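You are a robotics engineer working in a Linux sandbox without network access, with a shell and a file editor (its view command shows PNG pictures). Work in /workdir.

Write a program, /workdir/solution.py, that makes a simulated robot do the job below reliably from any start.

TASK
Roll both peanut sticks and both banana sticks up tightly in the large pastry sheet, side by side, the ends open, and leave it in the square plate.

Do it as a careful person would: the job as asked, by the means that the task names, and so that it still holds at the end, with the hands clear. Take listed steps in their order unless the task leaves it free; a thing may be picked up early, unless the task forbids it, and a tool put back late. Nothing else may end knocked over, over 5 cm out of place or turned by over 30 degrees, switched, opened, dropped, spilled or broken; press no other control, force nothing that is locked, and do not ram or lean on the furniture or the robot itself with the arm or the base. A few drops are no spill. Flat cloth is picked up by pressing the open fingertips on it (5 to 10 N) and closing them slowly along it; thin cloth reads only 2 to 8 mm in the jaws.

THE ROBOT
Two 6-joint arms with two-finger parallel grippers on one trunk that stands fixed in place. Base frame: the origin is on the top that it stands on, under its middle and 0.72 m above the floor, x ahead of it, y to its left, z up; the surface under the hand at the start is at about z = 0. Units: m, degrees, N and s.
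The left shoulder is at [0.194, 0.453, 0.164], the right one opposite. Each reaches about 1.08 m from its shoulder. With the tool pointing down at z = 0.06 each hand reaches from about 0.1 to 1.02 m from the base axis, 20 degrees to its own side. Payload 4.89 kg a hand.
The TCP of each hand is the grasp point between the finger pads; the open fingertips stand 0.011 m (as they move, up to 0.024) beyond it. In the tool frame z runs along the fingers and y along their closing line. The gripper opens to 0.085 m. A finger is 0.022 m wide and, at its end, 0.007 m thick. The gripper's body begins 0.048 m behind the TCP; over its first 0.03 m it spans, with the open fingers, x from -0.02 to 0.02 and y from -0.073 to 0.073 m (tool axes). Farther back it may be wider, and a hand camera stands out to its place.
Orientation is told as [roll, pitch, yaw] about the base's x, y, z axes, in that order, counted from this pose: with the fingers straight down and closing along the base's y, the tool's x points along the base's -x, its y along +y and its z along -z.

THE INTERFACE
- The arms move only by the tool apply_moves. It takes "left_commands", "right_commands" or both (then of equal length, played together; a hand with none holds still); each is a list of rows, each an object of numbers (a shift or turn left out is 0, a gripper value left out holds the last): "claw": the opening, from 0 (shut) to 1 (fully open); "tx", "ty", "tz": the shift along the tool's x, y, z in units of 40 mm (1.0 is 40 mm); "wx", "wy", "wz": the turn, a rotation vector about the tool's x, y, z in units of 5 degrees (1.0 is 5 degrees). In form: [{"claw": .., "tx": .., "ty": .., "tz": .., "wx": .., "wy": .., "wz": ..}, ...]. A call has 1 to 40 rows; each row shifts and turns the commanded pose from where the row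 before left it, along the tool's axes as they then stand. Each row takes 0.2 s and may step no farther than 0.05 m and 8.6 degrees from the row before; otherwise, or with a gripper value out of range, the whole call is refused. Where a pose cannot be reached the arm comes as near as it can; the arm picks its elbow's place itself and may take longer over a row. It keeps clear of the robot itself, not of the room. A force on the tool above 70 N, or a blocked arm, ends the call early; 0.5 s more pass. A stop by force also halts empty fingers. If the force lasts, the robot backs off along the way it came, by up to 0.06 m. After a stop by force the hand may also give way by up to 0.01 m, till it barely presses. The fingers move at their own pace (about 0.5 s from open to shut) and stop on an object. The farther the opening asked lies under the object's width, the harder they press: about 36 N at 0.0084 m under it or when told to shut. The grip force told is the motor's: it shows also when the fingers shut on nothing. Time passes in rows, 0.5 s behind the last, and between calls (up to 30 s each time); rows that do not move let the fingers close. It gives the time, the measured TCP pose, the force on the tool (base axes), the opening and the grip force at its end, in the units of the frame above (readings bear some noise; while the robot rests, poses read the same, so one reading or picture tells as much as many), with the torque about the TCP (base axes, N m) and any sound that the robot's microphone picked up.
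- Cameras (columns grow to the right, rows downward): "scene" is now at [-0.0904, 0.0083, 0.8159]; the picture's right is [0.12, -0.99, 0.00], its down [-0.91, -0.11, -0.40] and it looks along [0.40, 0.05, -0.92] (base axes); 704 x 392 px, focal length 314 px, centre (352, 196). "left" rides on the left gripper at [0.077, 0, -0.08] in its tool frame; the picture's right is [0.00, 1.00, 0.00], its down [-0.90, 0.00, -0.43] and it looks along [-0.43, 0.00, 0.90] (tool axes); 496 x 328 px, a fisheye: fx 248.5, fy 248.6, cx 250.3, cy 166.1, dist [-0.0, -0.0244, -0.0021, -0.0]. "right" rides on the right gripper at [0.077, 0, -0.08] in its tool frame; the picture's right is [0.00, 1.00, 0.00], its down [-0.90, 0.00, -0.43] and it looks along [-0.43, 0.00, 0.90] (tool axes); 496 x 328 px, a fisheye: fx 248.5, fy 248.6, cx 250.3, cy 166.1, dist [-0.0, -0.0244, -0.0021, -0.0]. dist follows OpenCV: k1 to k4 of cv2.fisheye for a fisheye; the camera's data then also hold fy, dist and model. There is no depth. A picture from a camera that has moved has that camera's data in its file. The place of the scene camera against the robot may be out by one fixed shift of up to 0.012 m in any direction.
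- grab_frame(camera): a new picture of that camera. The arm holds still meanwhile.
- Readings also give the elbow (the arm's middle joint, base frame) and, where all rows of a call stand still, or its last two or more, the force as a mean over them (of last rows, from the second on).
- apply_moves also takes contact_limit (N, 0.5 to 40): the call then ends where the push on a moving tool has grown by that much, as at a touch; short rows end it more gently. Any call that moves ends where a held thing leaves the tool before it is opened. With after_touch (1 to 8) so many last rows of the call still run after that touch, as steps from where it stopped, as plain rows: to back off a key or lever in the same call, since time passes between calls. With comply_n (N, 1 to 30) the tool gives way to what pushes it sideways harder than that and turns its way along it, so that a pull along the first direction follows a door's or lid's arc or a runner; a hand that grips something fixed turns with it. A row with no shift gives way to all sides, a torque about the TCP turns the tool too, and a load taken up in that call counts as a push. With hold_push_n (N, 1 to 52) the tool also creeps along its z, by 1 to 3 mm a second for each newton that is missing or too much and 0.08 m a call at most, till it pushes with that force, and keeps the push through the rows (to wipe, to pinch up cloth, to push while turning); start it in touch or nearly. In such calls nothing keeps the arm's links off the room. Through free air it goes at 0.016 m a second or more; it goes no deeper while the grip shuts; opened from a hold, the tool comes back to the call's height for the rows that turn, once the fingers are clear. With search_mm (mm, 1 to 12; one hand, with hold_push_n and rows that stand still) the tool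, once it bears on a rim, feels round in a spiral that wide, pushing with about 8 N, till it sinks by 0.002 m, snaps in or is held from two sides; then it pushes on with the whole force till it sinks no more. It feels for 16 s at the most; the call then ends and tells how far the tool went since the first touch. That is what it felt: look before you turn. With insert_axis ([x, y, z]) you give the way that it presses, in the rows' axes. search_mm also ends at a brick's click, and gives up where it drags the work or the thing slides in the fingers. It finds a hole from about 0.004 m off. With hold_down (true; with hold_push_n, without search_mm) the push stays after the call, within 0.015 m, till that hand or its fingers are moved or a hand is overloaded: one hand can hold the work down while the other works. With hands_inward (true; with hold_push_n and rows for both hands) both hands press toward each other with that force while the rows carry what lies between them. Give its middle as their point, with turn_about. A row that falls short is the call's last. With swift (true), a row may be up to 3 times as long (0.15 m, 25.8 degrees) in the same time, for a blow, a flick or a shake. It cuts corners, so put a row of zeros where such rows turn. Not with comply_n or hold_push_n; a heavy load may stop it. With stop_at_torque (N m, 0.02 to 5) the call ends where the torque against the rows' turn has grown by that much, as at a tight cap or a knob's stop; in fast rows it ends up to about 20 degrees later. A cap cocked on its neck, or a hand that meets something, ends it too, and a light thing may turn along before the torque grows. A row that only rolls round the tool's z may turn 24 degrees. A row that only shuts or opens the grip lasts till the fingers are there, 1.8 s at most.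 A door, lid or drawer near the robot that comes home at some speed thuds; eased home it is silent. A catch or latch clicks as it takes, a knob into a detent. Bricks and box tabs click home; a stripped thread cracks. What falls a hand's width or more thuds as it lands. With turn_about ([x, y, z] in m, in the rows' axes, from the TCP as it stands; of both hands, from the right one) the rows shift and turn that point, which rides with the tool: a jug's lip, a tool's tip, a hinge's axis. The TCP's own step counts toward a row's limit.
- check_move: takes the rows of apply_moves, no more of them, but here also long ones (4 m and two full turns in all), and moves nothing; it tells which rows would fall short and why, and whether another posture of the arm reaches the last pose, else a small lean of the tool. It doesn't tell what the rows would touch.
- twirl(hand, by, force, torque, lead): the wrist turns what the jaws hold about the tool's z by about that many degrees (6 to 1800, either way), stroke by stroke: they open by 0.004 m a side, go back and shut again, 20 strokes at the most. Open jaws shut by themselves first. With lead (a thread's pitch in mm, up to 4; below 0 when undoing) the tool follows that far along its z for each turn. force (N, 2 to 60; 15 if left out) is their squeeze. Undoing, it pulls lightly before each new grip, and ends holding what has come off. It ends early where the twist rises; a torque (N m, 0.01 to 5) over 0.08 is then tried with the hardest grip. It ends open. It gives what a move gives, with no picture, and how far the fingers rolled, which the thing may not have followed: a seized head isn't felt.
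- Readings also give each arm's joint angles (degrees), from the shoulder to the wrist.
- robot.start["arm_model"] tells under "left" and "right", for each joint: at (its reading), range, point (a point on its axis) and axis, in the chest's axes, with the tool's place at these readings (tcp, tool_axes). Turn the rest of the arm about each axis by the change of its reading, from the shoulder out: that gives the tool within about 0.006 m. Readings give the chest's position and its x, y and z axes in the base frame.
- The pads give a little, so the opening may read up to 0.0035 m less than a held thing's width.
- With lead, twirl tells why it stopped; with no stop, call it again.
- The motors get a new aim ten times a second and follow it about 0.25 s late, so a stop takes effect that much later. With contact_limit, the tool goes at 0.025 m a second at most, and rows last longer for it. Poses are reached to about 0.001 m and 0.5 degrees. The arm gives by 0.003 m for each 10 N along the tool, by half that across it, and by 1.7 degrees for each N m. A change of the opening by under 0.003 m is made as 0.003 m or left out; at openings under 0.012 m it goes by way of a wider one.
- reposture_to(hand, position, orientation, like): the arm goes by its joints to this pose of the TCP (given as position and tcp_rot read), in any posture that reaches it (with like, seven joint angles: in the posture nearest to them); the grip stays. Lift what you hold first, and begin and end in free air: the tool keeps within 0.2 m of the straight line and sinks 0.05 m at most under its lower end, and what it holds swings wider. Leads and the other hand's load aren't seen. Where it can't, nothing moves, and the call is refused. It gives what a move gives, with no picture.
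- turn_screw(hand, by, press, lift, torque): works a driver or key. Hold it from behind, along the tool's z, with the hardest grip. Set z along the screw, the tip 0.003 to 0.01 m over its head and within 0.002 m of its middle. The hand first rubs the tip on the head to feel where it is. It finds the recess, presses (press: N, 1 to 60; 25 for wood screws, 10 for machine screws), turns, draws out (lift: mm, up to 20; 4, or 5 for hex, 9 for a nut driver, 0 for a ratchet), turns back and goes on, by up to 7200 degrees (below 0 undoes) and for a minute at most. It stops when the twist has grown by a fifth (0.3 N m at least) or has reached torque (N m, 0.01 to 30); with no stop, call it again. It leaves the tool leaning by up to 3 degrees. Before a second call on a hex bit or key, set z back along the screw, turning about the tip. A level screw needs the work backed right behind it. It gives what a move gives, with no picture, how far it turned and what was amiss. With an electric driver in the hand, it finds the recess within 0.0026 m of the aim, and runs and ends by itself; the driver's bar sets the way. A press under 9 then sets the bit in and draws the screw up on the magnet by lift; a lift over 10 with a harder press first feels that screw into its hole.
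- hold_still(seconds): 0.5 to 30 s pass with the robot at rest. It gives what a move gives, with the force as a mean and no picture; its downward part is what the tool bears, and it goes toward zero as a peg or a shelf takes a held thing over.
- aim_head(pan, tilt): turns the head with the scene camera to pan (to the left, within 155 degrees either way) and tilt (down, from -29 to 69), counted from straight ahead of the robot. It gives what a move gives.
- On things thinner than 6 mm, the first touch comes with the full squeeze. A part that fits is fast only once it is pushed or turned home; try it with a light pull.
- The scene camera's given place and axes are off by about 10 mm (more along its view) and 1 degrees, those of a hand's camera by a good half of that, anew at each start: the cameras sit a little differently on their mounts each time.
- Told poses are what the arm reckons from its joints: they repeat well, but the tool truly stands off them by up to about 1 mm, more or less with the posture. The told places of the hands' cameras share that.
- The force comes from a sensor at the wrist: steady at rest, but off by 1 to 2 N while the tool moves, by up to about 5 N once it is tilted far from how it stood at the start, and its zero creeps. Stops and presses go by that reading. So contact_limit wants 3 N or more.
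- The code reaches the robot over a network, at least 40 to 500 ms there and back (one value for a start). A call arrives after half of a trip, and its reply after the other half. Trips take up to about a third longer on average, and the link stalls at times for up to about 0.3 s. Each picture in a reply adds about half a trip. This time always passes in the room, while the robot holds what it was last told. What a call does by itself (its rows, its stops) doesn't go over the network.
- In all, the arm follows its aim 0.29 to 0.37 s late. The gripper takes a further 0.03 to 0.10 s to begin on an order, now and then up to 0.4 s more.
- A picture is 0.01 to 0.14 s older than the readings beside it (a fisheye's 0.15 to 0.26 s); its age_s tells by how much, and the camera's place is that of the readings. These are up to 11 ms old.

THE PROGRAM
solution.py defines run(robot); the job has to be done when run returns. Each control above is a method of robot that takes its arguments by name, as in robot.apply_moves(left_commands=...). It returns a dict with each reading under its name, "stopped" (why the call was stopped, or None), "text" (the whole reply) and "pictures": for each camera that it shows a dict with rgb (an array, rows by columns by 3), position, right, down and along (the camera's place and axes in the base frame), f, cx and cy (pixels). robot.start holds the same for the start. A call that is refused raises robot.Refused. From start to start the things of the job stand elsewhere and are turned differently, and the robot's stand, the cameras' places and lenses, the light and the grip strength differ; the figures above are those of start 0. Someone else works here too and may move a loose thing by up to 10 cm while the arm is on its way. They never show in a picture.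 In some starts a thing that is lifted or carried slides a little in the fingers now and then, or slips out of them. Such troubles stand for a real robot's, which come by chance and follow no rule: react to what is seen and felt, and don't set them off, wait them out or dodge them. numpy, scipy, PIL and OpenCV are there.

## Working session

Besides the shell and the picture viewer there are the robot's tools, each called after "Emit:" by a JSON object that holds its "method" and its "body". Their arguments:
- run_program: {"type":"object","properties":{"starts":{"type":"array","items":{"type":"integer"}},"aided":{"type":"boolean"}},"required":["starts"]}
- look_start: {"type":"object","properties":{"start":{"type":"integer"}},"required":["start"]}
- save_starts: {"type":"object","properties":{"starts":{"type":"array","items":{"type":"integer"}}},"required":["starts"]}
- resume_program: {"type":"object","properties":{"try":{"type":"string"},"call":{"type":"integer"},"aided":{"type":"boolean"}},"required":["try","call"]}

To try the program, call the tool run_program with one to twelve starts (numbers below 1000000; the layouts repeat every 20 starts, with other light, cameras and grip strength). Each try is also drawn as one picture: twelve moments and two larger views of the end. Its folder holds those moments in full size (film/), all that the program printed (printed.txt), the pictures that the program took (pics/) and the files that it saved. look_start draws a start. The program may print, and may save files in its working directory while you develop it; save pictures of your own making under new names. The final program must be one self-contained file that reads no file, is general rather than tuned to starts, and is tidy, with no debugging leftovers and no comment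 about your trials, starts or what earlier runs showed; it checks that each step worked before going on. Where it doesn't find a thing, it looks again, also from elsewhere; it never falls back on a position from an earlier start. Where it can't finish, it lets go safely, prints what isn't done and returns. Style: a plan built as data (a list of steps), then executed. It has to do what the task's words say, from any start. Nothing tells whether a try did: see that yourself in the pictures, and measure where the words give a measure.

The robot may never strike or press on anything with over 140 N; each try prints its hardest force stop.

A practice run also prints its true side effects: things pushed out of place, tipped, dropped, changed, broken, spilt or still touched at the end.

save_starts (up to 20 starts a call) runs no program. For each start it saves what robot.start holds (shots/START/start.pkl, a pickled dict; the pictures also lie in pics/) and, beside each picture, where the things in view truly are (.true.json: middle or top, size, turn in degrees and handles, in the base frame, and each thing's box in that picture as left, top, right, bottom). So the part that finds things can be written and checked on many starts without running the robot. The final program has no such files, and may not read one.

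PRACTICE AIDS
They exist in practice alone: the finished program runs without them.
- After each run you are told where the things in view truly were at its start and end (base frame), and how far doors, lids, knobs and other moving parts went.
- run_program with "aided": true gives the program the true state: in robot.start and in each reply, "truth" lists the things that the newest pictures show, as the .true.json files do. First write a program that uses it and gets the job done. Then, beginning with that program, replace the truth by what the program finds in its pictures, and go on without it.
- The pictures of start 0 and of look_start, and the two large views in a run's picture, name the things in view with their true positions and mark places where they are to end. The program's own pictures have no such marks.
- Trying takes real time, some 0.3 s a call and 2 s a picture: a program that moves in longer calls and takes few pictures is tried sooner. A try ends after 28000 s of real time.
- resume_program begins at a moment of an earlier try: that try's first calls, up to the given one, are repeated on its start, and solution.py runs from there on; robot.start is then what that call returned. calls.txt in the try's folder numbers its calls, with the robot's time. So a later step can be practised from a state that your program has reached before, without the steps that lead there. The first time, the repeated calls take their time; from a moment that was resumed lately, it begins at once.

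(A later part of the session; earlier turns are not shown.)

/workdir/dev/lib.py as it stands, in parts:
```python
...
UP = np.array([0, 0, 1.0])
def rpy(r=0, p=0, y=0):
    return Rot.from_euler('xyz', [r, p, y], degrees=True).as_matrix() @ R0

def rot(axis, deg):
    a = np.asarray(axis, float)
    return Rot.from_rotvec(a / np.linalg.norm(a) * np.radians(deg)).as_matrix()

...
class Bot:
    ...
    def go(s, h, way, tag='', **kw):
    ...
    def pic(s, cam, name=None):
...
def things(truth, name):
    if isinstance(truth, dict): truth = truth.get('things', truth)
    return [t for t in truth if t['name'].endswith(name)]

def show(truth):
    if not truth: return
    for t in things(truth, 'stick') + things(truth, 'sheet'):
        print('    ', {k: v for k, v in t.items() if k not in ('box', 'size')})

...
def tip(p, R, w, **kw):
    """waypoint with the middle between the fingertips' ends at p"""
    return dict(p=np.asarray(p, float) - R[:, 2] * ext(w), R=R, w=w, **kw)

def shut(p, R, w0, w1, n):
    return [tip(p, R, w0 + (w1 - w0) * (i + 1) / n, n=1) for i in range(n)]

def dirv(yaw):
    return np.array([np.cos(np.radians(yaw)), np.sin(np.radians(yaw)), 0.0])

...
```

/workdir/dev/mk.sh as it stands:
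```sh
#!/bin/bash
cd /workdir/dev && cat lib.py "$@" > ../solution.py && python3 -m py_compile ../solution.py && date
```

```bash
cd /workdir; cut -c1-240 runs/005_start3/printed.txt | grep -v "^   " | grep -v "] pic"; cat > dev/side.py <<'EOF'
import sys, cv2, numpy as np, os
# side.py out cols x0 x1 y0 y1 scale files (pictures are turned upright)
out, cols = sys.argv[1], int(sys.argv[2]); x0,x1,y0,y1=map(int,sys.argv[3:7]); sc=float(sys.argv[7])
ims=[]
for f in sys.argv[8:]:
    im=cv2.imread(f)
    if im is None: continue
    im=im[::-1,::-1][y0:y1,x0:x1]
    im=cv2.resize(im,None,fx=sc,fy=sc,interpolation=cv2.INTER_CUBIC)
    cv2.putText(im,os.path.basename(f)[:-4],(4,16),0,0.55,(0,255,255),2)
    ims.append(im)
while len(ims)%cols: ims.append(ims[0]*0)
cv2.imwrite(out,np.vstack([np.hstack(ims[i:i+cols]) for i in range(0,len(ims),cols)]))
EOF
python3 dev/side.py view/s.png 3 0 496 0 328 1 runs/005_start3/{p0a,p1a,p1d,s?,r?}.png
```

```text
[1]  left rows=9 t=4.3 real=2.4 p=[0.4197 0.2802 0.25  ] err=[-0.3  0.2  0. ] rot=[0.0, -0.1, 0.1] F=[0.5, -0.3, 0.4] w=0.0851 gf=0.1 stop=None
[1]  right rows=9 t=4.3 real=2.4 p=[ 0.4493 -0.3991  0.2995] err=[-0.7  0.9 -0.5] rot=[0.2, -0.1, 0.0] F=[0.6, 0.5, 0.0] w=0.0851 gf=0.0 stop=None
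[2] over left rows=8 t=6.7 real=2.4 p=[0.2444 0.1727 0.0567] err=[-0.5 -0.   0. ] rot=[-0.2, 34.9, 3.0] F=[1.3, -0.6, -0.3] w=0.0662 gf=0.0 stop=None pics=[]
[4] gather left rows=13 t=11.4 real=7.5 p=[0.2483 0.1724 0.0323] err=[-0.3 -0.5  0.4] rot=[-0.1, 35.2, 3.0] F=[0.9, -0.7, -1.1] w=0.0314 gf=2.7 stop=None pics=[]
[5] carry left rows=16 t=15.3 real=7.9 p=[ 0.228  -0.0075  0.0675] err=[-1.1 -0.6  0.1] rot=[-0.1, 34.8, -89.2] F=[-0.2, 1.5, -1.0] w=0.0314 gf=2.4 stop=None pics=[]
[7] place left rows=11 t=18.4 real=5.7 p=[ 0.2284 -0.0068  0.0871] err=[-0.7 -0.3  0.3] rot=[-0.1, 34.8, -89.3] F=[-0.6, 1.5, -0.9] w=0.0374 gf=0.0 stop=None pics=[]
[9] over left rows=14 t=22.1 real=3.0 p=[0.239  0.2547 0.0573] err=[-0.9 -0.   0.6] rot=[-0.3, 35.1, 2.9] F=[0.7, -0.1, 0.4] w=0.0662 gf=0.1 stop=None pics=[]
[11] gather left rows=13 t=25.7 real=4.8 p=[0.2423 0.2545 0.0322] err=[-1.3 -0.4  0.3] rot=[0.1, 34.9, 3.0] F=[1.6, -1.2, -1.1] w=0.0326 gf=6.1 stop=None pics=[]
[12] carry left rows=16 t=29.6 real=6.8 p=[ 0.228  -0.0075  0.0835] err=[-1.1 -0.6  0.1] rot=[-0.1, 35.0, -89.1] F=[-0.3, 1.5, -0.8] w=0.0326 gf=6.5 stop=None pics=[]
[14] place left rows=11 t=32.9 real=4.3 p=[ 0.2277 -0.0069  0.1028] err=[-1.4 -0.4 -0. ] rot=[-0.1, 34.9, -89.0] F=[-0.1, 1.3, -0.4] w=0.0366 gf=0.1 stop=None pics=[]
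SHORT: ["left hand out of reach, approached as far as the arm can: row 10 (row 10: the arm would meet the robot's body; short by 0.025 m and 7.0 degrees)"]
[16] side left rows=10 t=35.8 real=2.4 p=[0.2351 0.1431 0.0778] err=[ 5.1  7.4 24.8] rot=[0.1, -28.4, -89.8] F=[0.0, -1.0, 0.8] w=0.0851 gf=0.1 stop=None pics=[]
[18] over edge right rows=16 t=39.9 real=4.1 p=[0.1656 0.     0.0386] err=[-0.4  0.3  0.2] rot=[0.2, 0.3, 90.9] F=[-0.2, -0.4, 0.0] w=0.02 gf=0.2 stop=None pics=[]
RESUME 18
[19] touch right rows=5 t=41.4 real=6.9 p=[1.661e-01 1.000e-04 3.340e-02] err=[0.1 0.4 5. ] rot=[0.1, 0.2, 90.8] F=[0.2, -0.4, 0.6] w=0.02 gf=0.1 stop=stopped in row 5 (right hand): the force on the tool changed by as much as was asked; the
[21] pinch right rows=5 t=48.1 real=52.3 p=[ 0.1661 -0.0006  0.0337] err=[ 0.  -0.7  0.3] rot=[0.1, 0.3, 90.9] F=[-0.2, -0.8, 0.2] w=0.0 gf=0.1 stop=None pics=[]
[24] lift right rows=5 t=50.1 real=9.0 p=[0.1814 0.0002 0.0713] err=[ 0.4  0.3 -2.1] rot=[-0.1, -0.5, 90.8] F=[0.4, 0.0, -0.4] w=0.0 gf=0.1 stop=None pics=[]
[26] over right rows=5 t=52.0 real=1.9 p=[0.2233 0.0007 0.0735] err=[ 0.3  0.1 -1.9] rot=[-0.1, -0.5, 90.8] F=[-0.1, -0.2, 0.8] w=0.0 gf=0.1 stop=None pics=[]
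[28] release right rows=6 t=54.3 real=2.2 p=[ 2.257e-01 -2.000e-04  1.212e-01] err=[-0.3 -0.8 -2.3] rot=[-0.1, -0.5, 90.8] F=[0.6, 0.3, 0.2] w=0.0148 gf=0.1 stop=None pics=[]
```

View /workdir/view/s.png

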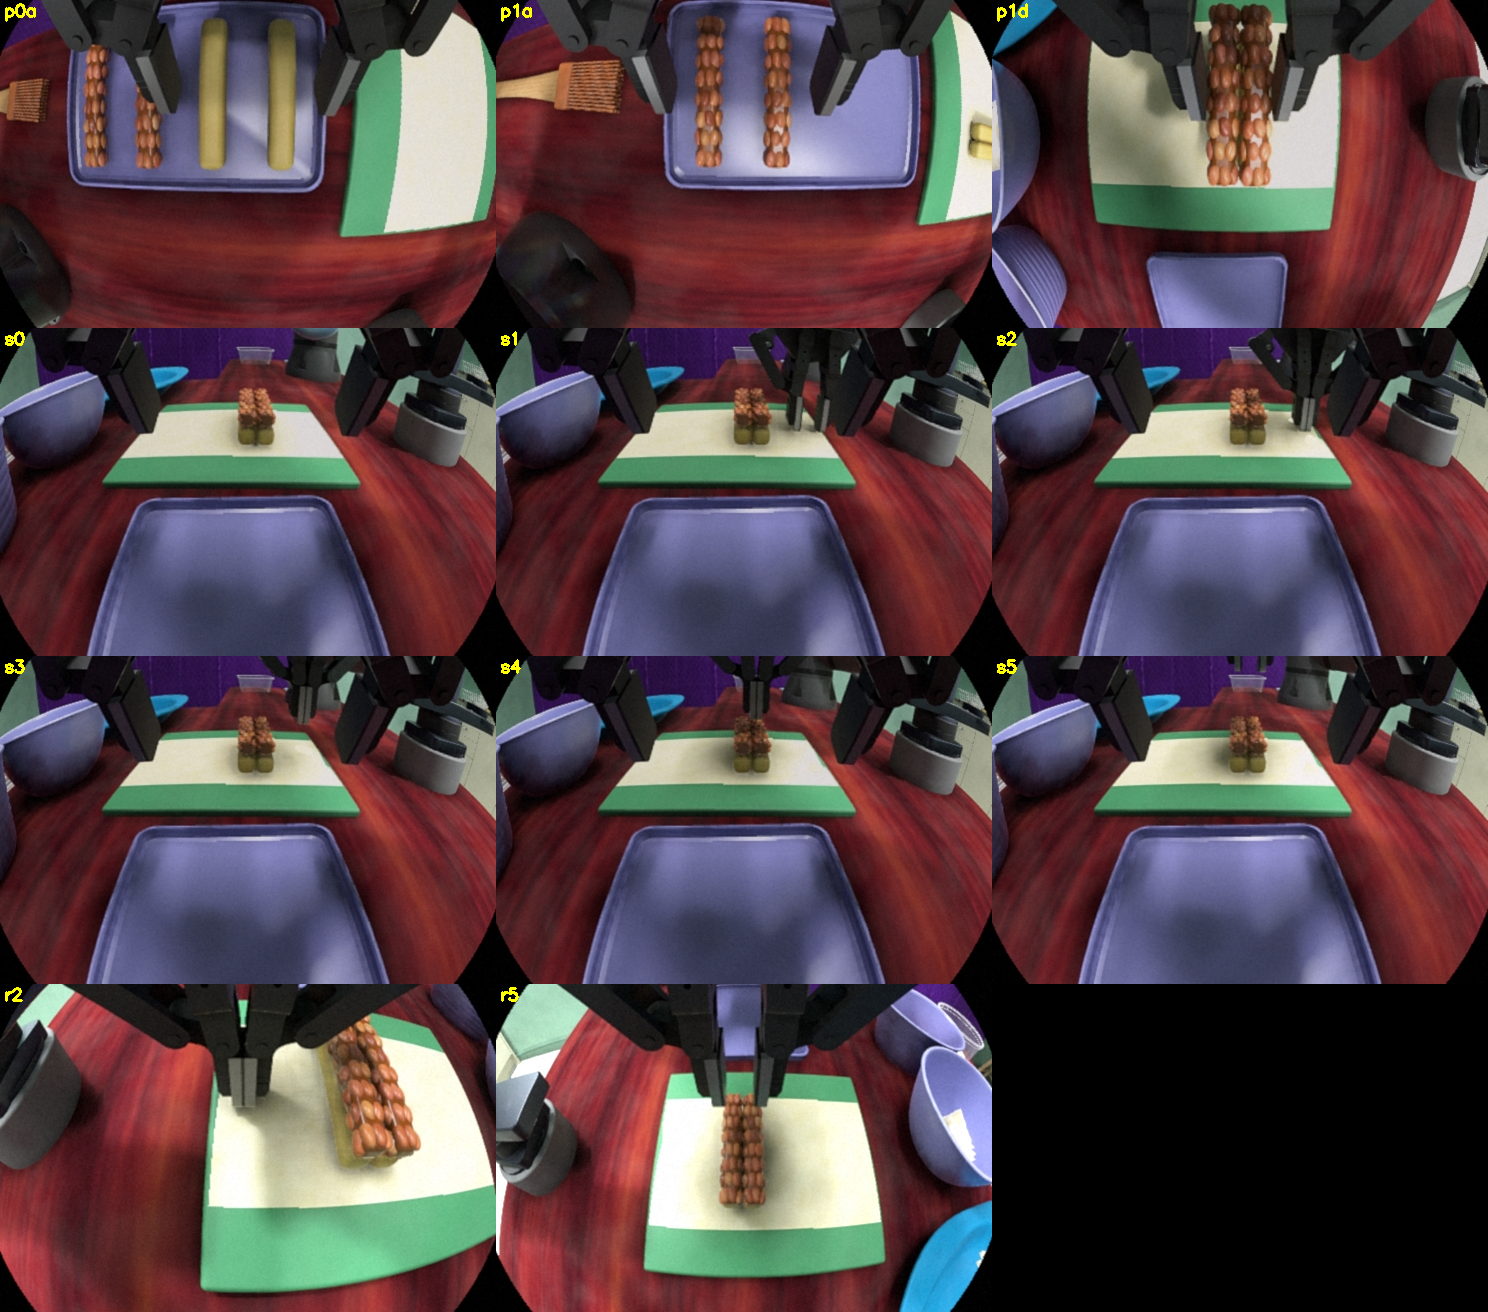

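```bash
cd /workdir/dev && sed -n 15,24p ../runs/005_start3/calls.txt && cat > e5.py <<'EOF'
def run(robot):
    b = Bot(robot)
    c = np.array([0.25, 0.001, 0.008]); yaw = 0.9; u = dirv(yaw)
    Rs = rpy(0, 0, 90 + yaw)
    e = c - u * 0.099; e[2] = 0.009
    w = 0.02
    m = e + u * (0.005 + w / 2)
    b.go('right', [tip(m + [0, 0, -0.0022], Rs, w, step=0.002), dict(n=1)], 'press')
    b.go('right', shut(m + [0, 0, -0.0022], Rs, w, 0, 5) + [dict(n=1)], 'pinch')
    b.pic('left', 's2'); b.pic('right', 'r2'); show(things(b.seen, 'sheet'))
    b.go('right', [tip(m + u * 0.012 + [0, 0, 0.035], Rs, 0.0, step=0.01)], 'lift')
    b.pic('left', 's3'); show(things(b.seen, 'sheet'))
    b.go('right', [tip(e + u * 0.055 + [0, 0, 0.047], Rs, 0.0, step=0.01), tip(e + u * 0.072 + [0, 0, 0.040], Rs, 0.0, step=0.01)], 'over')
    b.pic('left', 's4'); show(things(b.seen, 'sheet'))
    b.go('right', [dict(w=0.015, n=2), tip(e + u * 0.075 + [0, 0, 0.09], Rs, 0.015, step=0.015)], 'release')
    b.pic('left', 's5'); b.pic('right', 'r5'); show(b.seen)
EOF
./mk.sh e5.py
```

```text
15 32.9 s apply_moves
16 33.0 s grab_frame
17 35.8 s apply_moves
18 35.9 s grab_frame
19 39.9 s apply_moves
20 41.4 s apply_moves
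21 41.5 s grab_frame
22 48.1 s apply_moves
23 48.2 s grab_frame
24 48.3 s grab_frame
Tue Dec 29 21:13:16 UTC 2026
```

Emit:
{"method": "resume_program", "body": {"try": "runs/005_start3", "call": 19, "aided": true}}

```text
start 3: the program ran to its end; ended at 51 s after 11 calls; force stops 0; side effects: none; picture: runs/006_start3/film.png
truly, at the start (base frame, m): plate top [0.48, -0.201, 0.004], turned 90.0 degrees; large pastry sheet middle [0.25, 0.001, 0.008], its own corners [[0.15, 0.062, 0.008], [0.152, -0.063, 0.008], [0.35, -0.06, 0.008], [0.348, 0.065, 0.008]], 100% lying open; peanut stick middle [0.235, 0.275, 0.012], turned 3.0 degrees; peanut stick middle [0.237, 0.234, 0.012], turned 3.0 degrees; banana stick middle [0.24, 0.193, 0.012], turned 3.0 degrees; banana stick middle [0.242, 0.152, 0.012], turned 3.0 degrees; wide bowl middle [0.462, 0.023, 0.041], turned 90.0 degrees; peanut roll middle [0.538, -0.141, 0.011], turned 126.0 degrees; pastry wrapper middle [0.483, 0.01, 0.011], its own corners [[0.51, -0.009, 0.022], [0.496, 0.035, 0.009], [0.455, 0.027, 0.008], [0.466, -0.011, 0.01]], 100% lying open; peanut roll middle [0.53, -0.147, 0.009], turned 123.0 degrees; pastry wrapper middle [0.475, -0.001, 0.008], its own corners [[0.499, -0.017, 0.019], [0.501, 0.021, 0.006], [0.445, 0.015, 0.005], [0.454, -0.022, 0.01]], 100% lying open; pastry wrapper middle [0.48, 0.016, 0.009], its own corners [[0.514, -0.002, 0.023], [0.493, 0.041, 0.008], [0.448, 0.034, 0.006], [0.462, -0.008, 0.008]], 100% lying open; peanut roll middle [0.521, -0.154, 0.009], turned 123.0 degrees; pastry wrapper middle [0.498, 0.038, 0.01], its own corners [[0.517, 0.018, 0.02], [0.508, 0.061, 0.027], [0.481, 0.057, 0.004], [0.481, 0.012, 0.004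]], 93% lying open; pastry wrapper middle [0.484, 0.023, 0.008], its own corners [[0.517, 0.007, 0.022], [0.499, 0.046, 0.011], [0.452, 0.038, 0.006], [0.464, -0.001, 0.008]], 100% lying open; peanut roll middle [0.619, 0.031, 0.009], turned 106.0 degrees
truly, at the end (base frame, m): plate top [0.48, -0.201, 0.004], turned 90.0 degrees; large pastry sheet middle [0.25, 0.001, 0.008], its own corners [[0.15, 0.063, 0.008], [0.152, -0.062, 0.008], [0.35, -0.06, 0.008], [0.348, 0.065, 0.008]], 100% lying open; peanut stick middle [0.236, 0.0, 0.033], turned -89.0 degrees; peanut stick middle [0.219, 0.0, 0.033], turned -89.0 degrees; banana stick middle [0.236, 0.001, 0.017], turned -89.0 degrees; banana stick middle [0.219, 0.001, 0.017], turned -89.0 degrees; filling tray middle [0.239, 0.213, 0.006], turned -87.0 degrees; rolling board middle [0.25, 0.001, 0.004], turned -89.0 degrees; ribbed bowl middle [0.47, 0.179, 0.041], turned 90.0 degrees; wide bowl middle [0.462, 0.023, 0.041], turned 90.0 degrees; pastry wrapper middle [0.469, 0.016, 0.01], its own corners [[0.505, 0.012, 0.014], [0.477, 0.047, 0.006], [0.435, 0.021, 0.006], [0.457, -0.016, 0.01]], 100% lying open; pastry wrapper middle [0.48, 0.016, 0.009], its own corners [[0.514, -0.002, 0.023], [0.493, 0.041, 0.008], [0.448, 0.034, 0.006], [0.462, -0.008, 0.008]], 100% lying open; pastry wrapper middle [0.483, 0.01, 0.011], its own corners [[0.51, -0.009, 0.022], [0.496, 0.035, 0.009], [0.455, 0.027, 0.008], [0.466, -0.011, 0.01]], 100% lying open; pastry wrapper middle [0.481, 0.027, 0.007], its own corners [[0.516, 0.016, 0.02], [0.495, 0.056, 0.012], [0.445, 0.035, 0.005], [0.463, 0.0, 0.008]], 100% lying open; pastry wrapper middle [0.484, 0.023, 0.008], its own corners [[0.517, 0.007, 0.022], [0.499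, 0.046, 0.011], [0.452, 0.038, 0.006], [0.464, -0.001, 0.008]], 100% lying open; pastry brush middle [0.245, 0.44, 0.006], turned -94.0 degrees
real=38.9 p=[ 0.1661 -0.0007  0.0338] err=[ 0.1 -0.4  2.6] rot=[0.0, -0.1, 90.9] F=[0.2, -1.1, 1.3] w=0.0 gf=30.4 stop=None pics=[]
[3] pic left s2 real=2.4
[4] pic right r2 real=2.9
     {'name': 'large pastry sheet', 'centre': [0.25, 0.001, 0.008], 'corners': [[0.15, 0.063, 0.008], [0.152, -0.062, 0.008], [0.35, -0.06, 0.008], [0.348, 0.065, 0.008]], 'top_z': 0.008, 'own_corners': [[0.15, 0.063, 0.008], [0.152, -0.062, 0.008], [0.35, -0.06, 0.008], [0.348, 0.065, 0.008]], 'lies_open': 1.0}
[5] lift right rows=4 t=46.6 real=9.8 p=[ 1.784e-01 -1.000e-04  6.770e-02] err=[ 0.4  0.  -0.7] rot=[-0.1, -0.4, 90.9] F=[0.5, 0.0, -0.2] w=0.0 gf=30.1 stop=None pics=[]
[6] pic left s3 real=0.8
     {'name': 'large pastry sheet', 'centre': [0.25, 0.001, 0.008], 'corners': [[0.15, 0.063, 0.008], [0.152, -0.062, 0.008], [0.35, -0.06, 0.008], [0.348, 0.065, 0.008]], 'top_z': 0.008, 'own_corners': [[0.15, 0.063, 0.008], [0.152, -0.062, 0.008], [0.35, -0.06, 0.008], [0.348, 0.065, 0.008]], 'lies_open': 1.0}
[7] over right rows=6 t=48.7 real=3.0 p=[0.224  0.0003 0.0731] err=[ 1.  -0.3 -0.3] rot=[-0.1, -0.4, 90.9] F=[0.3, 0.7, 0.7] w=0.0 gf=30.0 stop=None pics=[]
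[8] pic left s4 real=0.8
     {'name': 'large pastry sheet', 'centre': [0.25, 0.001, 0.008], 'corners': [[0.15, 0.063, 0.008], [0.152, -0.062, 0.008], [0.35, -0.06, 0.008], [0.348, 0.065, 0.008]], 'top_z': 0.008, 'own_corners': [[0.15, 0.063, 0.008], [0.152, -0.062, 0.008], [0.35, -0.06, 0.008], [0.348, 0.065, 0.008]], 'lies_open': 1.0}
[9] release right rows=6 t=51.0 real=2.4 p=[0.2264 0.0004 0.1237] err=[ 0.4 -0.2  0.2] rot=[-0.1, -0.4, 90.9] F=[0.7, 0.2, -0.5] w=0.0148 gf=0.0 stop=None pics=[]
[10] pic left s5 real=0.7
[11] pic right r5 real=0.8
     {'name': 'peanut stick', 'centre': [0.236, 0.0, 0.033], 'yaw': -89.0, 'tilt': 0, 'foot_top_z': [0.025, 0.041]}
     {'name': 'peanut stick', 'centre': [0.219, 0.0, 0.033], 'yaw': -89.0, 'tilt': 0, 'foot_top_z': [0.025, 0.041]}
     {'name': 'banana stick', 'centre': [0.236, 0.001, 0.017], 'yaw': -89.0, 'tilt': 0, 'foot_top_z': [0.009, 0.025]}
     {'name': 'banana stick', 'centre': [0.219, 0.001, 0.017], 'yaw': -89.0, 'tilt': 0, 'foot_top_z': [0.009, 0.025]}
     {'name': 'large pastry sheet', 'centre': [0.25, 0.001, 0.008], 'corners': [[0.15, 0.063, 0.008], [0.152, -0.062, 0.008], [0.35, -0.06, 0.008], [0.348, 0.065, 0.008]], 'top_z': 0.008, 'own_corners': [[0.15, 0.063, 0.008], [0.152, -0.062, 0.008], [0.35, -0.06, 0.008], [0.348, 0.065, 0.008]], 'lies_open': 1.0}
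```

```bash
cd /workdir; cut -c1-240 runs/006_start3/printed.txt | head -3; grep -A1 -E "^\[2[23]\]" runs/005_start3/printed.txt | cut -c1-300; python3 dev/side.py view/s.png 2 100 400 20 220 2.4 runs/006_start3/{s2,r2}.png runs/005_start3/{s1,r2}.png
```

```text
[1] press right rows=5 t=41.6 real=13.8 p=[ 0.1664 -0.0003  0.0332] err=[0.4 0.  2. ] rot=[-0.3, 0.0, 90.9] F=[0.3, -0.8, 10.4] w=0.0207 gf=1.7 stop=None pics=[]
[2] pinch right rows=6 t=44.7 real=38.9 p=[ 0.1661 -0.0007  0.0338] err=[ 0.1 -0.4  2.6] rot=[0.0, -0.1, 90.9] F=[0.2, -1.1, 1.3] w=0.0 gf=30.4 stop=None pics=[]
[3] pic left s2 real=2.4
[22] pic left s2 real=2.2
[23] pic right r2 real=2.1
     {'name': 'peanut stick', 'centre': [0.236, 0.0, 0.033], 'yaw': -89.0, 'tilt': 0, 'foot_top_z': [0.025, 0.041]}
```

View /workdir/view/s.png

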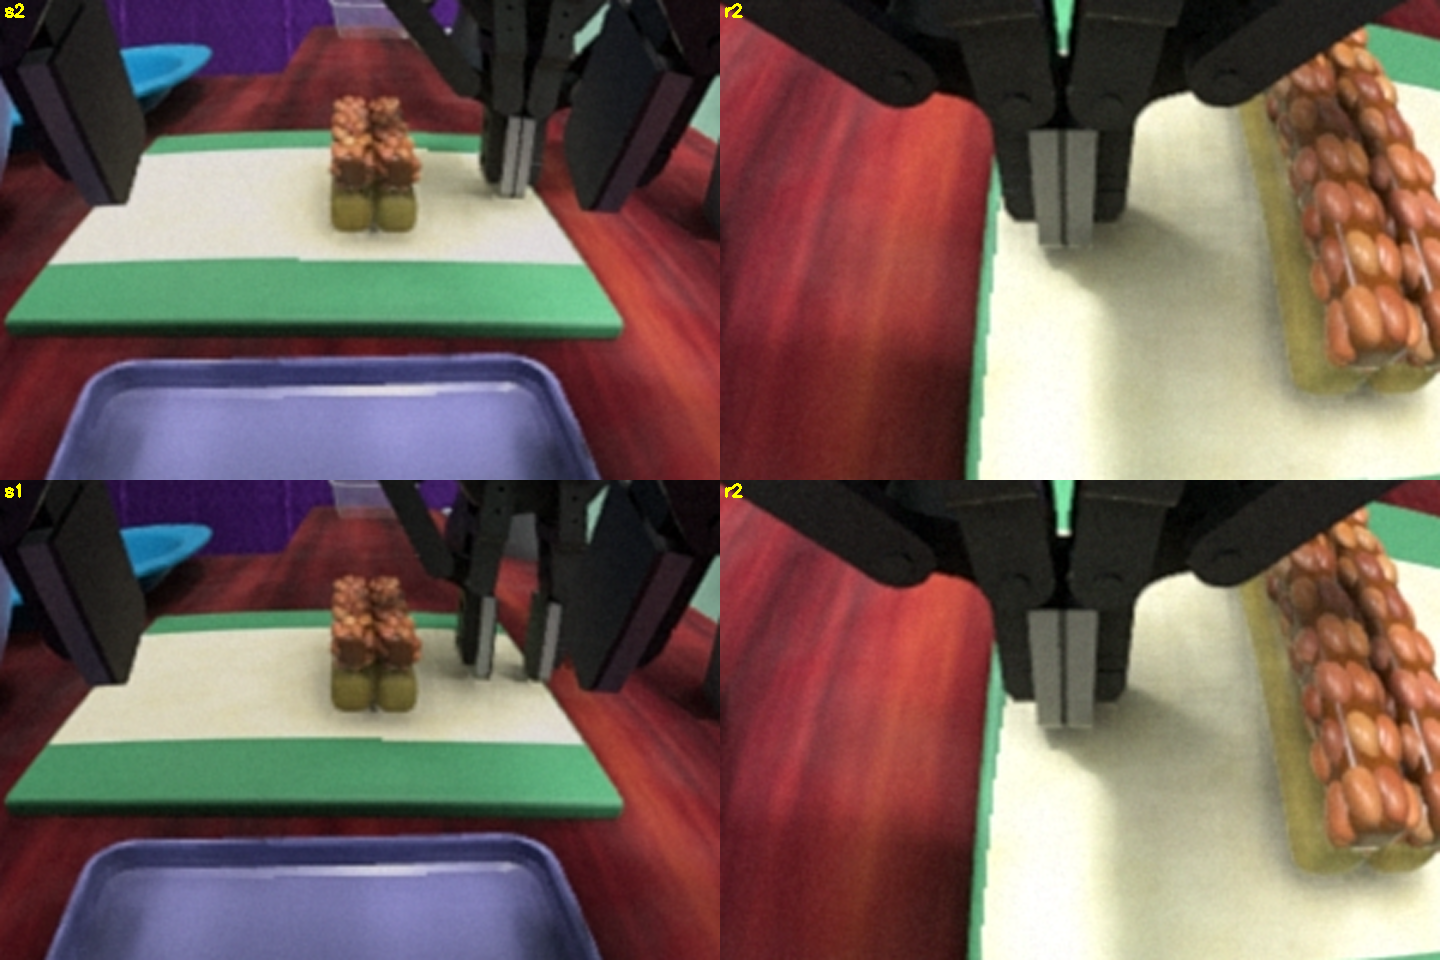

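```bash
cd /workdir/dev && cat >> lib.py <<'EOF'

class Plane:
    """s along u from origin o, z height; tilt > 0 leans the body toward +s"""
    def __init__(s, o, yaw, cam=90):
        s.o = np.array([o[0], o[1], 0.0]); s.u = dirv(yaw); s.v = dirv(yaw + 90); s.yaw = yaw; s.cam = cam
    def R(s, tilt):
        return rot(s.v, tilt) @ rpy(0, 0, s.yaw + s.cam)
    def P(s, a, z, y=0):
        return s.o + s.u * a + s.v * y + UP * z
    def at(s, a, z, tilt, w, finger=0, y=0, **kw):
        """mm; finger=+1: the pad's end of the finger on the +s side is at (a, z)"""
        across = rot(s.v, tilt) @ s.u
        return tip(s.P(a / 1e3, z / 1e3, y / 1e3) - finger * across * w / 2e3, s.R(tilt), w / 1e3, **kw)

def sheet_info(b, P=None):
    for t in things(b.seen or [], 'sheet'):
        C = np.array(t['own_corners'])
        if P: C = np.c_[(C - P.o) @ P.u, (C - P.o) @ P.v, C[:, 2]]
        print('    sheet', np.round(C * 1000).astype(int).tolist(), 'top', t['top_z'], 'open', t['lies_open'])
    o = []
    for t in things(b.seen or [], 'stick'):
        c = np.array(t['centre'])
        if P: c = np.array([(c - P.o) @ P.u, (c - P.o) @ P.v, c[2]])
        o.append((t['name'][0], *np.round(c * 1000).astype(int).tolist(), t['yaw'], t['tilt']))
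    print('    ', o)
EOF
cat > e6.py <<'EOF'
def run(robot):
    b = Bot(robot)
    c = np.array([0.25, 0.001, 0.008]); yaw = 0.9
    P = Plane(c - dirv(yaw) * 0.099, yaw)
    def look(n):
        b.pic('left', 's' + n); sheet_info(b, P)
    th = -11; w = 28
    b.go('right', [P.at(24, 16, th, w, 1), P.at(24, 9, th, w, 1, step=0.004), P.at(24, 7.5, th, w, 1), dict(n=1)], 'press')
    b.go('right', [P.at(24 - (28 - x), 7.5, th, x, 1, n=1) for x in (25, 22, 19, 16, 13)], 'half')
    look('1'); b.pic('right', 'r1')
    b.go('right', [P.at(24 - (28 - x), 7.5, th, x, 1, n=1) for x in (9, 5, 0)], 'shut')
    look('2'); b.pic('right', 'r2')
    b.go('right', [P.at(0, 14, th, 0), P.at(15, 40, 0, 0, step=0.01)], 'lift')
    look('3')
    b.go('right', [P.at(50, 58, 10, 0, step=0.01), P.at(78, 50, 20, 0, step=0.01)], 'over')
    look('4')
    b.go('right', [P.at(78, 50, 20, 14, n=2), P.at(95, 90, 20, 14, step=0.015)], 'release')
    look('5'); b.pic('right', 'r5')
EOF
./mk.sh e6.py
```

```text
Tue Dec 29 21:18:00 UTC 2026
```

Emit:
{"method": "resume_program", "body": {"try": "runs/005_start3", "call": 19, "aided": true}}

```text
start 3: the program ran to its end; ended at 52 s after 14 calls; force stops 0; side effects: none; picture: runs/007_start3/film.png
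truly, at the start (base frame, m): plate top [0.48, -0.201, 0.004], turned 90.0 degrees; large pastry sheet middle [0.25, 0.001, 0.008], its own corners [[0.15, 0.062, 0.008], [0.152, -0.063, 0.008], [0.35, -0.06, 0.008], [0.348, 0.065, 0.008]], 100% lying open; peanut stick middle [0.235, 0.275, 0.012], turned 3.0 degrees; peanut stick middle [0.237, 0.234, 0.012], turned 3.0 degrees; banana stick middle [0.24, 0.193, 0.012], turned 3.0 degrees; banana stick middle [0.242, 0.152, 0.012], turned 3.0 degrees; wide bowl middle [0.462, 0.023, 0.041], turned 90.0 degrees; peanut roll middle [0.538, -0.141, 0.011], turned 126.0 degrees; pastry wrapper middle [0.483, 0.01, 0.011], its own corners [[0.51, -0.009, 0.022], [0.496, 0.035, 0.009], [0.455, 0.027, 0.008], [0.466, -0.011, 0.01]], 100% lying open; peanut roll middle [0.53, -0.147, 0.009], turned 123.0 degrees; pastry wrapper middle [0.475, -0.001, 0.008], its own corners [[0.499, -0.017, 0.019], [0.501, 0.021, 0.006], [0.445, 0.015, 0.005], [0.454, -0.022, 0.01]], 100% lying open; pastry wrapper middle [0.48, 0.016, 0.009], its own corners [[0.514, -0.002, 0.023], [0.493, 0.041, 0.008], [0.448, 0.034, 0.006], [0.462, -0.008, 0.008]], 100% lying open; peanut roll middle [0.521, -0.154, 0.009], turned 123.0 degrees; pastry wrapper middle [0.498, 0.038, 0.01], its own corners [[0.517, 0.018, 0.02], [0.508, 0.061, 0.027], [0.481, 0.057, 0.004], [0.481, 0.012, 0.004]], 93% lying open; pastry wrapper middle [0.484, 0.023, 0.008], its own corners [[0.517, 0.007, 0.022], [0.499, 0.046, 0.011], [0.452, 0.038, 0.006], [0.464, -0.001, 0.008]], 100% lying open; peanut roll middle [0.619, 0.031, 0.009], turned 106.0 degrees
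truly, at the end (base frame, m): plate top [0.48, -0.201, 0.004], turned 90.0 degrees; large pastry sheet middle [0.25, 0.0, 0.017], its own corners [[0.237, 0.061, 0.045], [0.229, -0.057, 0.059], [0.335, -0.062, 0.008], [0.335, 0.063, 0.008]], 74% lying open; peanut stick middle [0.269, -0.002, 0.017], turned -92.0 degrees; peanut stick middle [0.222, -0.001, 0.032], turned -89.0 degrees; banana stick middle [0.232, 0.0, 0.018], turned -89.0 degrees; banana stick middle [0.211, 0.0, 0.018], turned -89.0 degrees; filling tray middle [0.239, 0.213, 0.006], turned -87.0 degrees; rolling board middle [0.251, 0.001, 0.004], turned -89.0 degrees; wide bowl middle [0.462, 0.023, 0.041], turned 90.0 degrees; pastry wrapper middle [0.462, 0.014, 0.01], its own corners [[0.491, 0.004, 0.012], [0.475, 0.04, 0.008], [0.436, 0.027, 0.006], [0.453, -0.016, 0.01]], 100% lying open; pastry wrapper middle [0.469, 0.016, 0.01], its own corners [[0.505, 0.012, 0.014], [0.477, 0.047, 0.006], [0.435, 0.021, 0.006], [0.457, -0.016, 0.01]], 100% lying open; ribbed bowl middle [0.47, 0.179, 0.041], turned 90.0 degrees; pastry wrapper middle [0.48, 0.016, 0.009], its own corners [[0.514, -0.002, 0.023], [0.493, 0.041, 0.008], [0.448, 0.034, 0.006], [0.462, -0.008, 0.008]], 100% lying open; pastry wrapper middle [0.483, 0.01, 0.011], its own corners [[0.51, -0.009, 0.022], [0.496, 0.035, 0.009], [0.455, 0.027, 0.008], [0.466, -0.011, 0.01]], 100% lying open; pastry wrapper middle [0.481, 0.027, 0.007], its own corners [[0.516, 0.016, 0.02], [0.495, 0.056, 0.012], [0.445, 0.035, 0.005], [0.463, 0.0, 0.008]], 100% lying open; pastry wrapper middle [0.484, 0.023, 0.008], its own corners [[0.517, 0.007, 0.022], [0.499, 0.046, 0.011], [0.452, 0.038, 0.006], [0.464, -0.001, 0.008]], 100% lying open
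[1] press right rows=6 t=41.8 real=15.2 p=[ 0.1572 -0.0004  0.029 ] err=[0.5 0.1 0.7] rot=[-11.2, -0.2, 90.8] F=[-1.2, -2.5, 6.2] w=0.0281 gf=0.0 stop=None pics=[]
[2] half right rows=5 t=43.5 real=22.2 p=[ 0.1501 -0.0003  0.0313] err=[1.2 0.3 0.9] rot=[-11.3, -0.4, 90.8] F=[3.2, 0.4, 4.5] w=0.0118 gf=2.1 stop=None pics=[]
[3] pic left s1 real=2.0
    sheet [[-5, 63, 14], [-7, -60, 11], [191, -64, 8], [193, 61, 8]] top 0.015 open 1.0
     [('p', 79, -2, 33, -89.0, 0), ('p', 62, -1, 33, -89.0, 0), ('b', 79, 0, 17, -90.0, 0), ('b', 62, 1, 17, -90.0, 0)]
[4] pic right r1 real=3.0
[5] shut right rows=3 t=45.2 real=16.7 p=[ 0.1442 -0.0007  0.0322] err=[ 1.8 -0.   0.8] rot=[-11.7, -0.4, 90.8] F=[5.0, 0.2, 4.6] w=0.0019 gf=8.1 stop=None pics=[]
[6] pic left s2 real=1.9
    sheet [[-11, 61, 19], [-13, -57, 17], [184, -65, 8], [186, 60, 8]] top 0.019 open 1.0
     [('p', 72, -2, 33, -90.0, 0), ('p', 55, -1, 33, -90.0, 0), ('b', 72, -1, 17, -90.0, 0), ('b', 55, 0, 17, -90.0, 0)]
[7] pic right r2 real=2.6
[8] lift right rows=5 t=47.2 real=20.5 p=[ 0.1657 -0.0006  0.0648] err=[-0.3 -0.3  0.4] rot=[-0.3, -0.4, 90.9] F=[0.5, 0.2, -0.2] w=0.0019 gf=8.3 stop=None pics=[]
[9] pic left s3 real=2.2
    sheet [[12, 61, 53], [5, -58, 52], [183, -65, 8], [185, 61, 8]] top 0.053 open 0.9
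     [('p', 71, -2, 33, -90.0, 0), ('p', 55, -1, 33, -89.0, 0), ('b', 72, -1, 17, -90.0, 0), ('b', 55, 0, 17, -90.0, 0)]
[10] over right rows=9 t=50.0 real=30.3 p=[0.2375 0.0004 0.0727] err=[ 0.2 -0.4 -0.2] rot=[19.7, -0.3, 90.7] F=[0.9, -0.3, -1.4] w=0.0015 gf=9.4 stop=None pics=[]
[11] pic left s4 real=1.7
    sheet [[91, 59, 56], [64, -51, 73], [183, -64, 8], [185, 61, 8]] top 0.073 open 0.71
     [('p', 118, -3, 17, -92.0, 180), ('p', 71, -2, 32, -89.0, 10), ('b', 81, -1, 18, -89.0, 55), ('b', 60, 0, 18, -89.0, 31)]
[12] release right rows=5 t=52.1 real=12.0 p=[0.2545 0.0007 0.1139] err=[ 0.1 -0.4  0.8] rot=[19.6, -0.4, 90.7] F=[0.4, -0.7, -1.1] w=0.0141 gf=0.0 stop=None pics=[]
[13] pic left s5 real=0.7
    sheet [[87, 60, 45], [77, -58, 59], [183, -64, 8], [185, 61, 8]] top 0.059 open 0.74
     [('p', 118, -3, 17, -92.0, 180), ('p', 71, -2, 32, -89.0, 10), ('b', 81, -1, 18, -89.0, 55), ('b', 60, 0, 18, -89.0, 31)]
[14] pic right r5 real=0.8
```

```bash
cd /workdir; R=$(ls -d runs/* | tail -1); cut -c1-200 $R/printed.txt | grep -v "] pic"; python3 dev/side.py view/s.png 3 150 400 20 190 2 $R/{s?,r?}.png
```

```text
[1] press right rows=6 t=41.8 real=15.2 p=[ 0.1572 -0.0004  0.029 ] err=[0.5 0.1 0.7] rot=[-11.2, -0.2, 90.8] F=[-1.2, -2.5, 6.2] w=0.0281 gf=0.0 stop=None pics=[]
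[2] half right rows=5 t=43.5 real=22.2 p=[ 0.1501 -0.0003  0.0313] err=[1.2 0.3 0.9] rot=[-11.3, -0.4, 90.8] F=[3.2, 0.4, 4.5] w=0.0118 gf=2.1 stop=None pics=[]
    sheet [[-5, 63, 14], [-7, -60, 11], [191, -64, 8], [193, 61, 8]] top 0.015 open 1.0
     [('p', 79, -2, 33, -89.0, 0), ('p', 62, -1, 33, -89.0, 0), ('b', 79, 0, 17, -90.0, 0), ('b', 62, 1, 17, -90.0, 0)]
[5] shut right rows=3 t=45.2 real=16.7 p=[ 0.1442 -0.0007  0.0322] err=[ 1.8 -0.   0.8] rot=[-11.7, -0.4, 90.8] F=[5.0, 0.2, 4.6] w=0.0019 gf=8.1 stop=None pics=[]
    sheet [[-11, 61, 19], [-13, -57, 17], [184, -65, 8], [186, 60, 8]] top 0.019 open 1.0
     [('p', 72, -2, 33, -90.0, 0), ('p', 55, -1, 33, -90.0, 0), ('b', 72, -1, 17, -90.0, 0), ('b', 55, 0, 17, -90.0, 0)]
[8] lift right rows=5 t=47.2 real=20.5 p=[ 0.1657 -0.0006  0.0648] err=[-0.3 -0.3  0.4] rot=[-0.3, -0.4, 90.9] F=[0.5, 0.2, -0.2] w=0.0019 gf=8.3 stop=None pics=[]
    sheet [[12, 61, 53], [5, -58, 52], [183, -65, 8], [185, 61, 8]] top 0.053 open 0.9
     [('p', 71, -2, 33, -90.0, 0), ('p', 55, -1, 33, -89.0, 0), ('b', 72, -1, 17, -90.0, 0), ('b', 55, 0, 17, -90.0, 0)]
[10] over right rows=9 t=50.0 real=30.3 p=[0.2375 0.0004 0.0727] err=[ 0.2 -0.4 -0.2] rot=[19.7, -0.3, 90.7] F=[0.9, -0.3, -1.4] w=0.0015 gf=9.4 stop=None pics=[]
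    sheet [[91, 59, 56], [64, -51, 73], [183, -64, 8], [185, 61, 8]] top 0.073 open 0.71
     [('p', 118, -3, 17, -92.0, 180), ('p', 71, -2, 32, -89.0, 10), ('b', 81, -1, 18, -89.0, 55), ('b', 60, 0, 18, -89.0, 31)]
[12] release right rows=5 t=52.1 real=12.0 p=[0.2545 0.0007 0.1139] err=[ 0.1 -0.4  0.8] rot=[19.6, -0.4, 90.7] F=[0.4, -0.7, -1.1] w=0.0141 gf=0.0 stop=None pics=[]
    sheet [[87, 60, 45], [77, -58, 59], [183, -64, 8], [185, 61, 8]] top 0.059 open 0.74
     [('p', 118, -3, 17, -92.0, 180), ('p', 71, -2, 32, -89.0, 10), ('b', 81, -1, 18, -89.0, 55), ('b', 60, 0, 18, -89.0, 31)]
```

View /workdir/view/s.png

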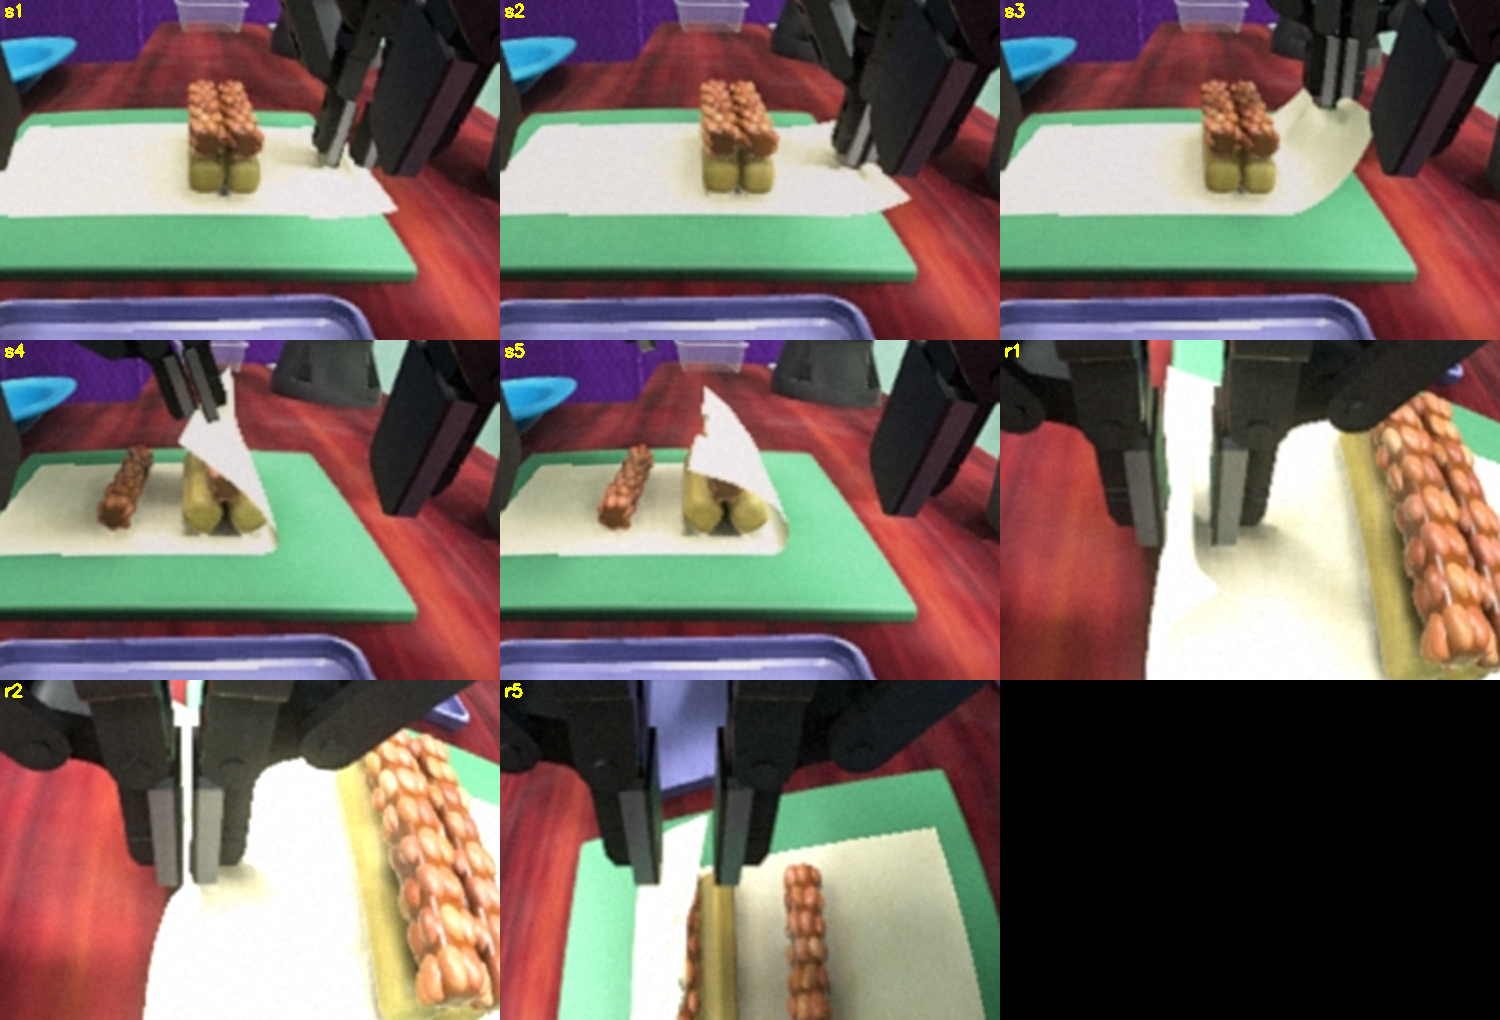

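```bash
cd /workdir/dev && cat > e7.py <<'EOF'
def run(robot):
    b = Bot(robot)
    c = np.array([0.25, 0.001, 0.008]); yaw = 0.9
    P = Plane(c - dirv(yaw) * 0.099, yaw)
    def look(n):
        b.pic('left', 's' + n); sheet_info(b, P)
    b.go('right', [P.at(22, 13, 0, 20), P.at(22, 7.8, 0, 20, step=0.004), dict(n=1), P.at(37, 7.8, 0, 20, step=0.004), P.at(37, 15, 0, 20)], 'drag')
    look('0')
    sh = things(b.seen, 'sheet')[0]; C = np.array(sh['own_corners'])
    e = np.mean((C[:2] - P.o) @ P.u) * 1e3
    face = np.mean([(np.array(t['centre']) - P.o) @ P.u for t in things(b.seen, 'stick')]) * 1e3 - 16.5
    d = 14; th = -4; w = d + 4
    print('edge', e, 'face', face)
    b.go('right', [P.at(e + d, 13, th, w, 1), P.at(e + d, 7.2, th, w, 1, step=0.003), dict(n=1)], 'press')
    b.go('right', [P.at(e + d, 7.2, th, x, 1, n=1) for x in (15, 12, 9, 6)], 'half')
    look('1'); b.pic('right', 'r1')
    b.go('right', [P.at(e + d, 7.2, th, x, 1, n=1) for x in (3, 0, 0)], 'shut')
    look('2'); b.pic('right', 'r2')
    L = face - e - d - 3
    way = [P.at(face - L * np.cos(np.radians(a)), 9 + L * np.sin(np.radians(a)), th, 0, n=1) for a in (10, 22, 34, 46, 58, 70)]
    b.go('right', way, 'lift')
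    look('3')
    l2 = L - 31
    way = [P.at(face - L * np.cos(np.radians(80)), 9 + L * np.sin(np.radians(80)), 4, 0, n=1), P.at(face, 9 + L, 12, 0, n=1)]
    way += [P.at(face + l2 * np.sin(np.radians(a)), 40 + l2 * np.cos(np.radians(a)), t, 0, n=1) for a, t in ((15, 20), (30, 28), (45, 36), (55, 44))]
    b.go('right', way, 'over')
    look('4')
    a0, z0 = face + l2 * np.sin(np.radians(55)), 40 + l2 * np.cos(np.radians(55))
    b.go('right', [P.at(a0, z0, 44, 8, 1, n=2), P.at(a0 + 30, z0 + 15, 44, 8, 1, step=0.01), P.at(a0 + 40, z0 + 50, 20, 8, 1)], 'release')
    look('5'); b.pic('right', 'r5')
EOF
./mk.sh e7.py; cat > /workdir/dev/v.sh <<'EOF'
#!/bin/bash
cd /workdir && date; R=$(ls -d runs/* | tail -1); echo $R; python3 dev/side.py view/s.png ${1:-3} ${2:-150 400 20 190 2} $R/s?.png $R/s??.png $R/r?.png 2>/dev/null
EOF
chmod +x v.sh
```

```text
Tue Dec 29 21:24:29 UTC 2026
```

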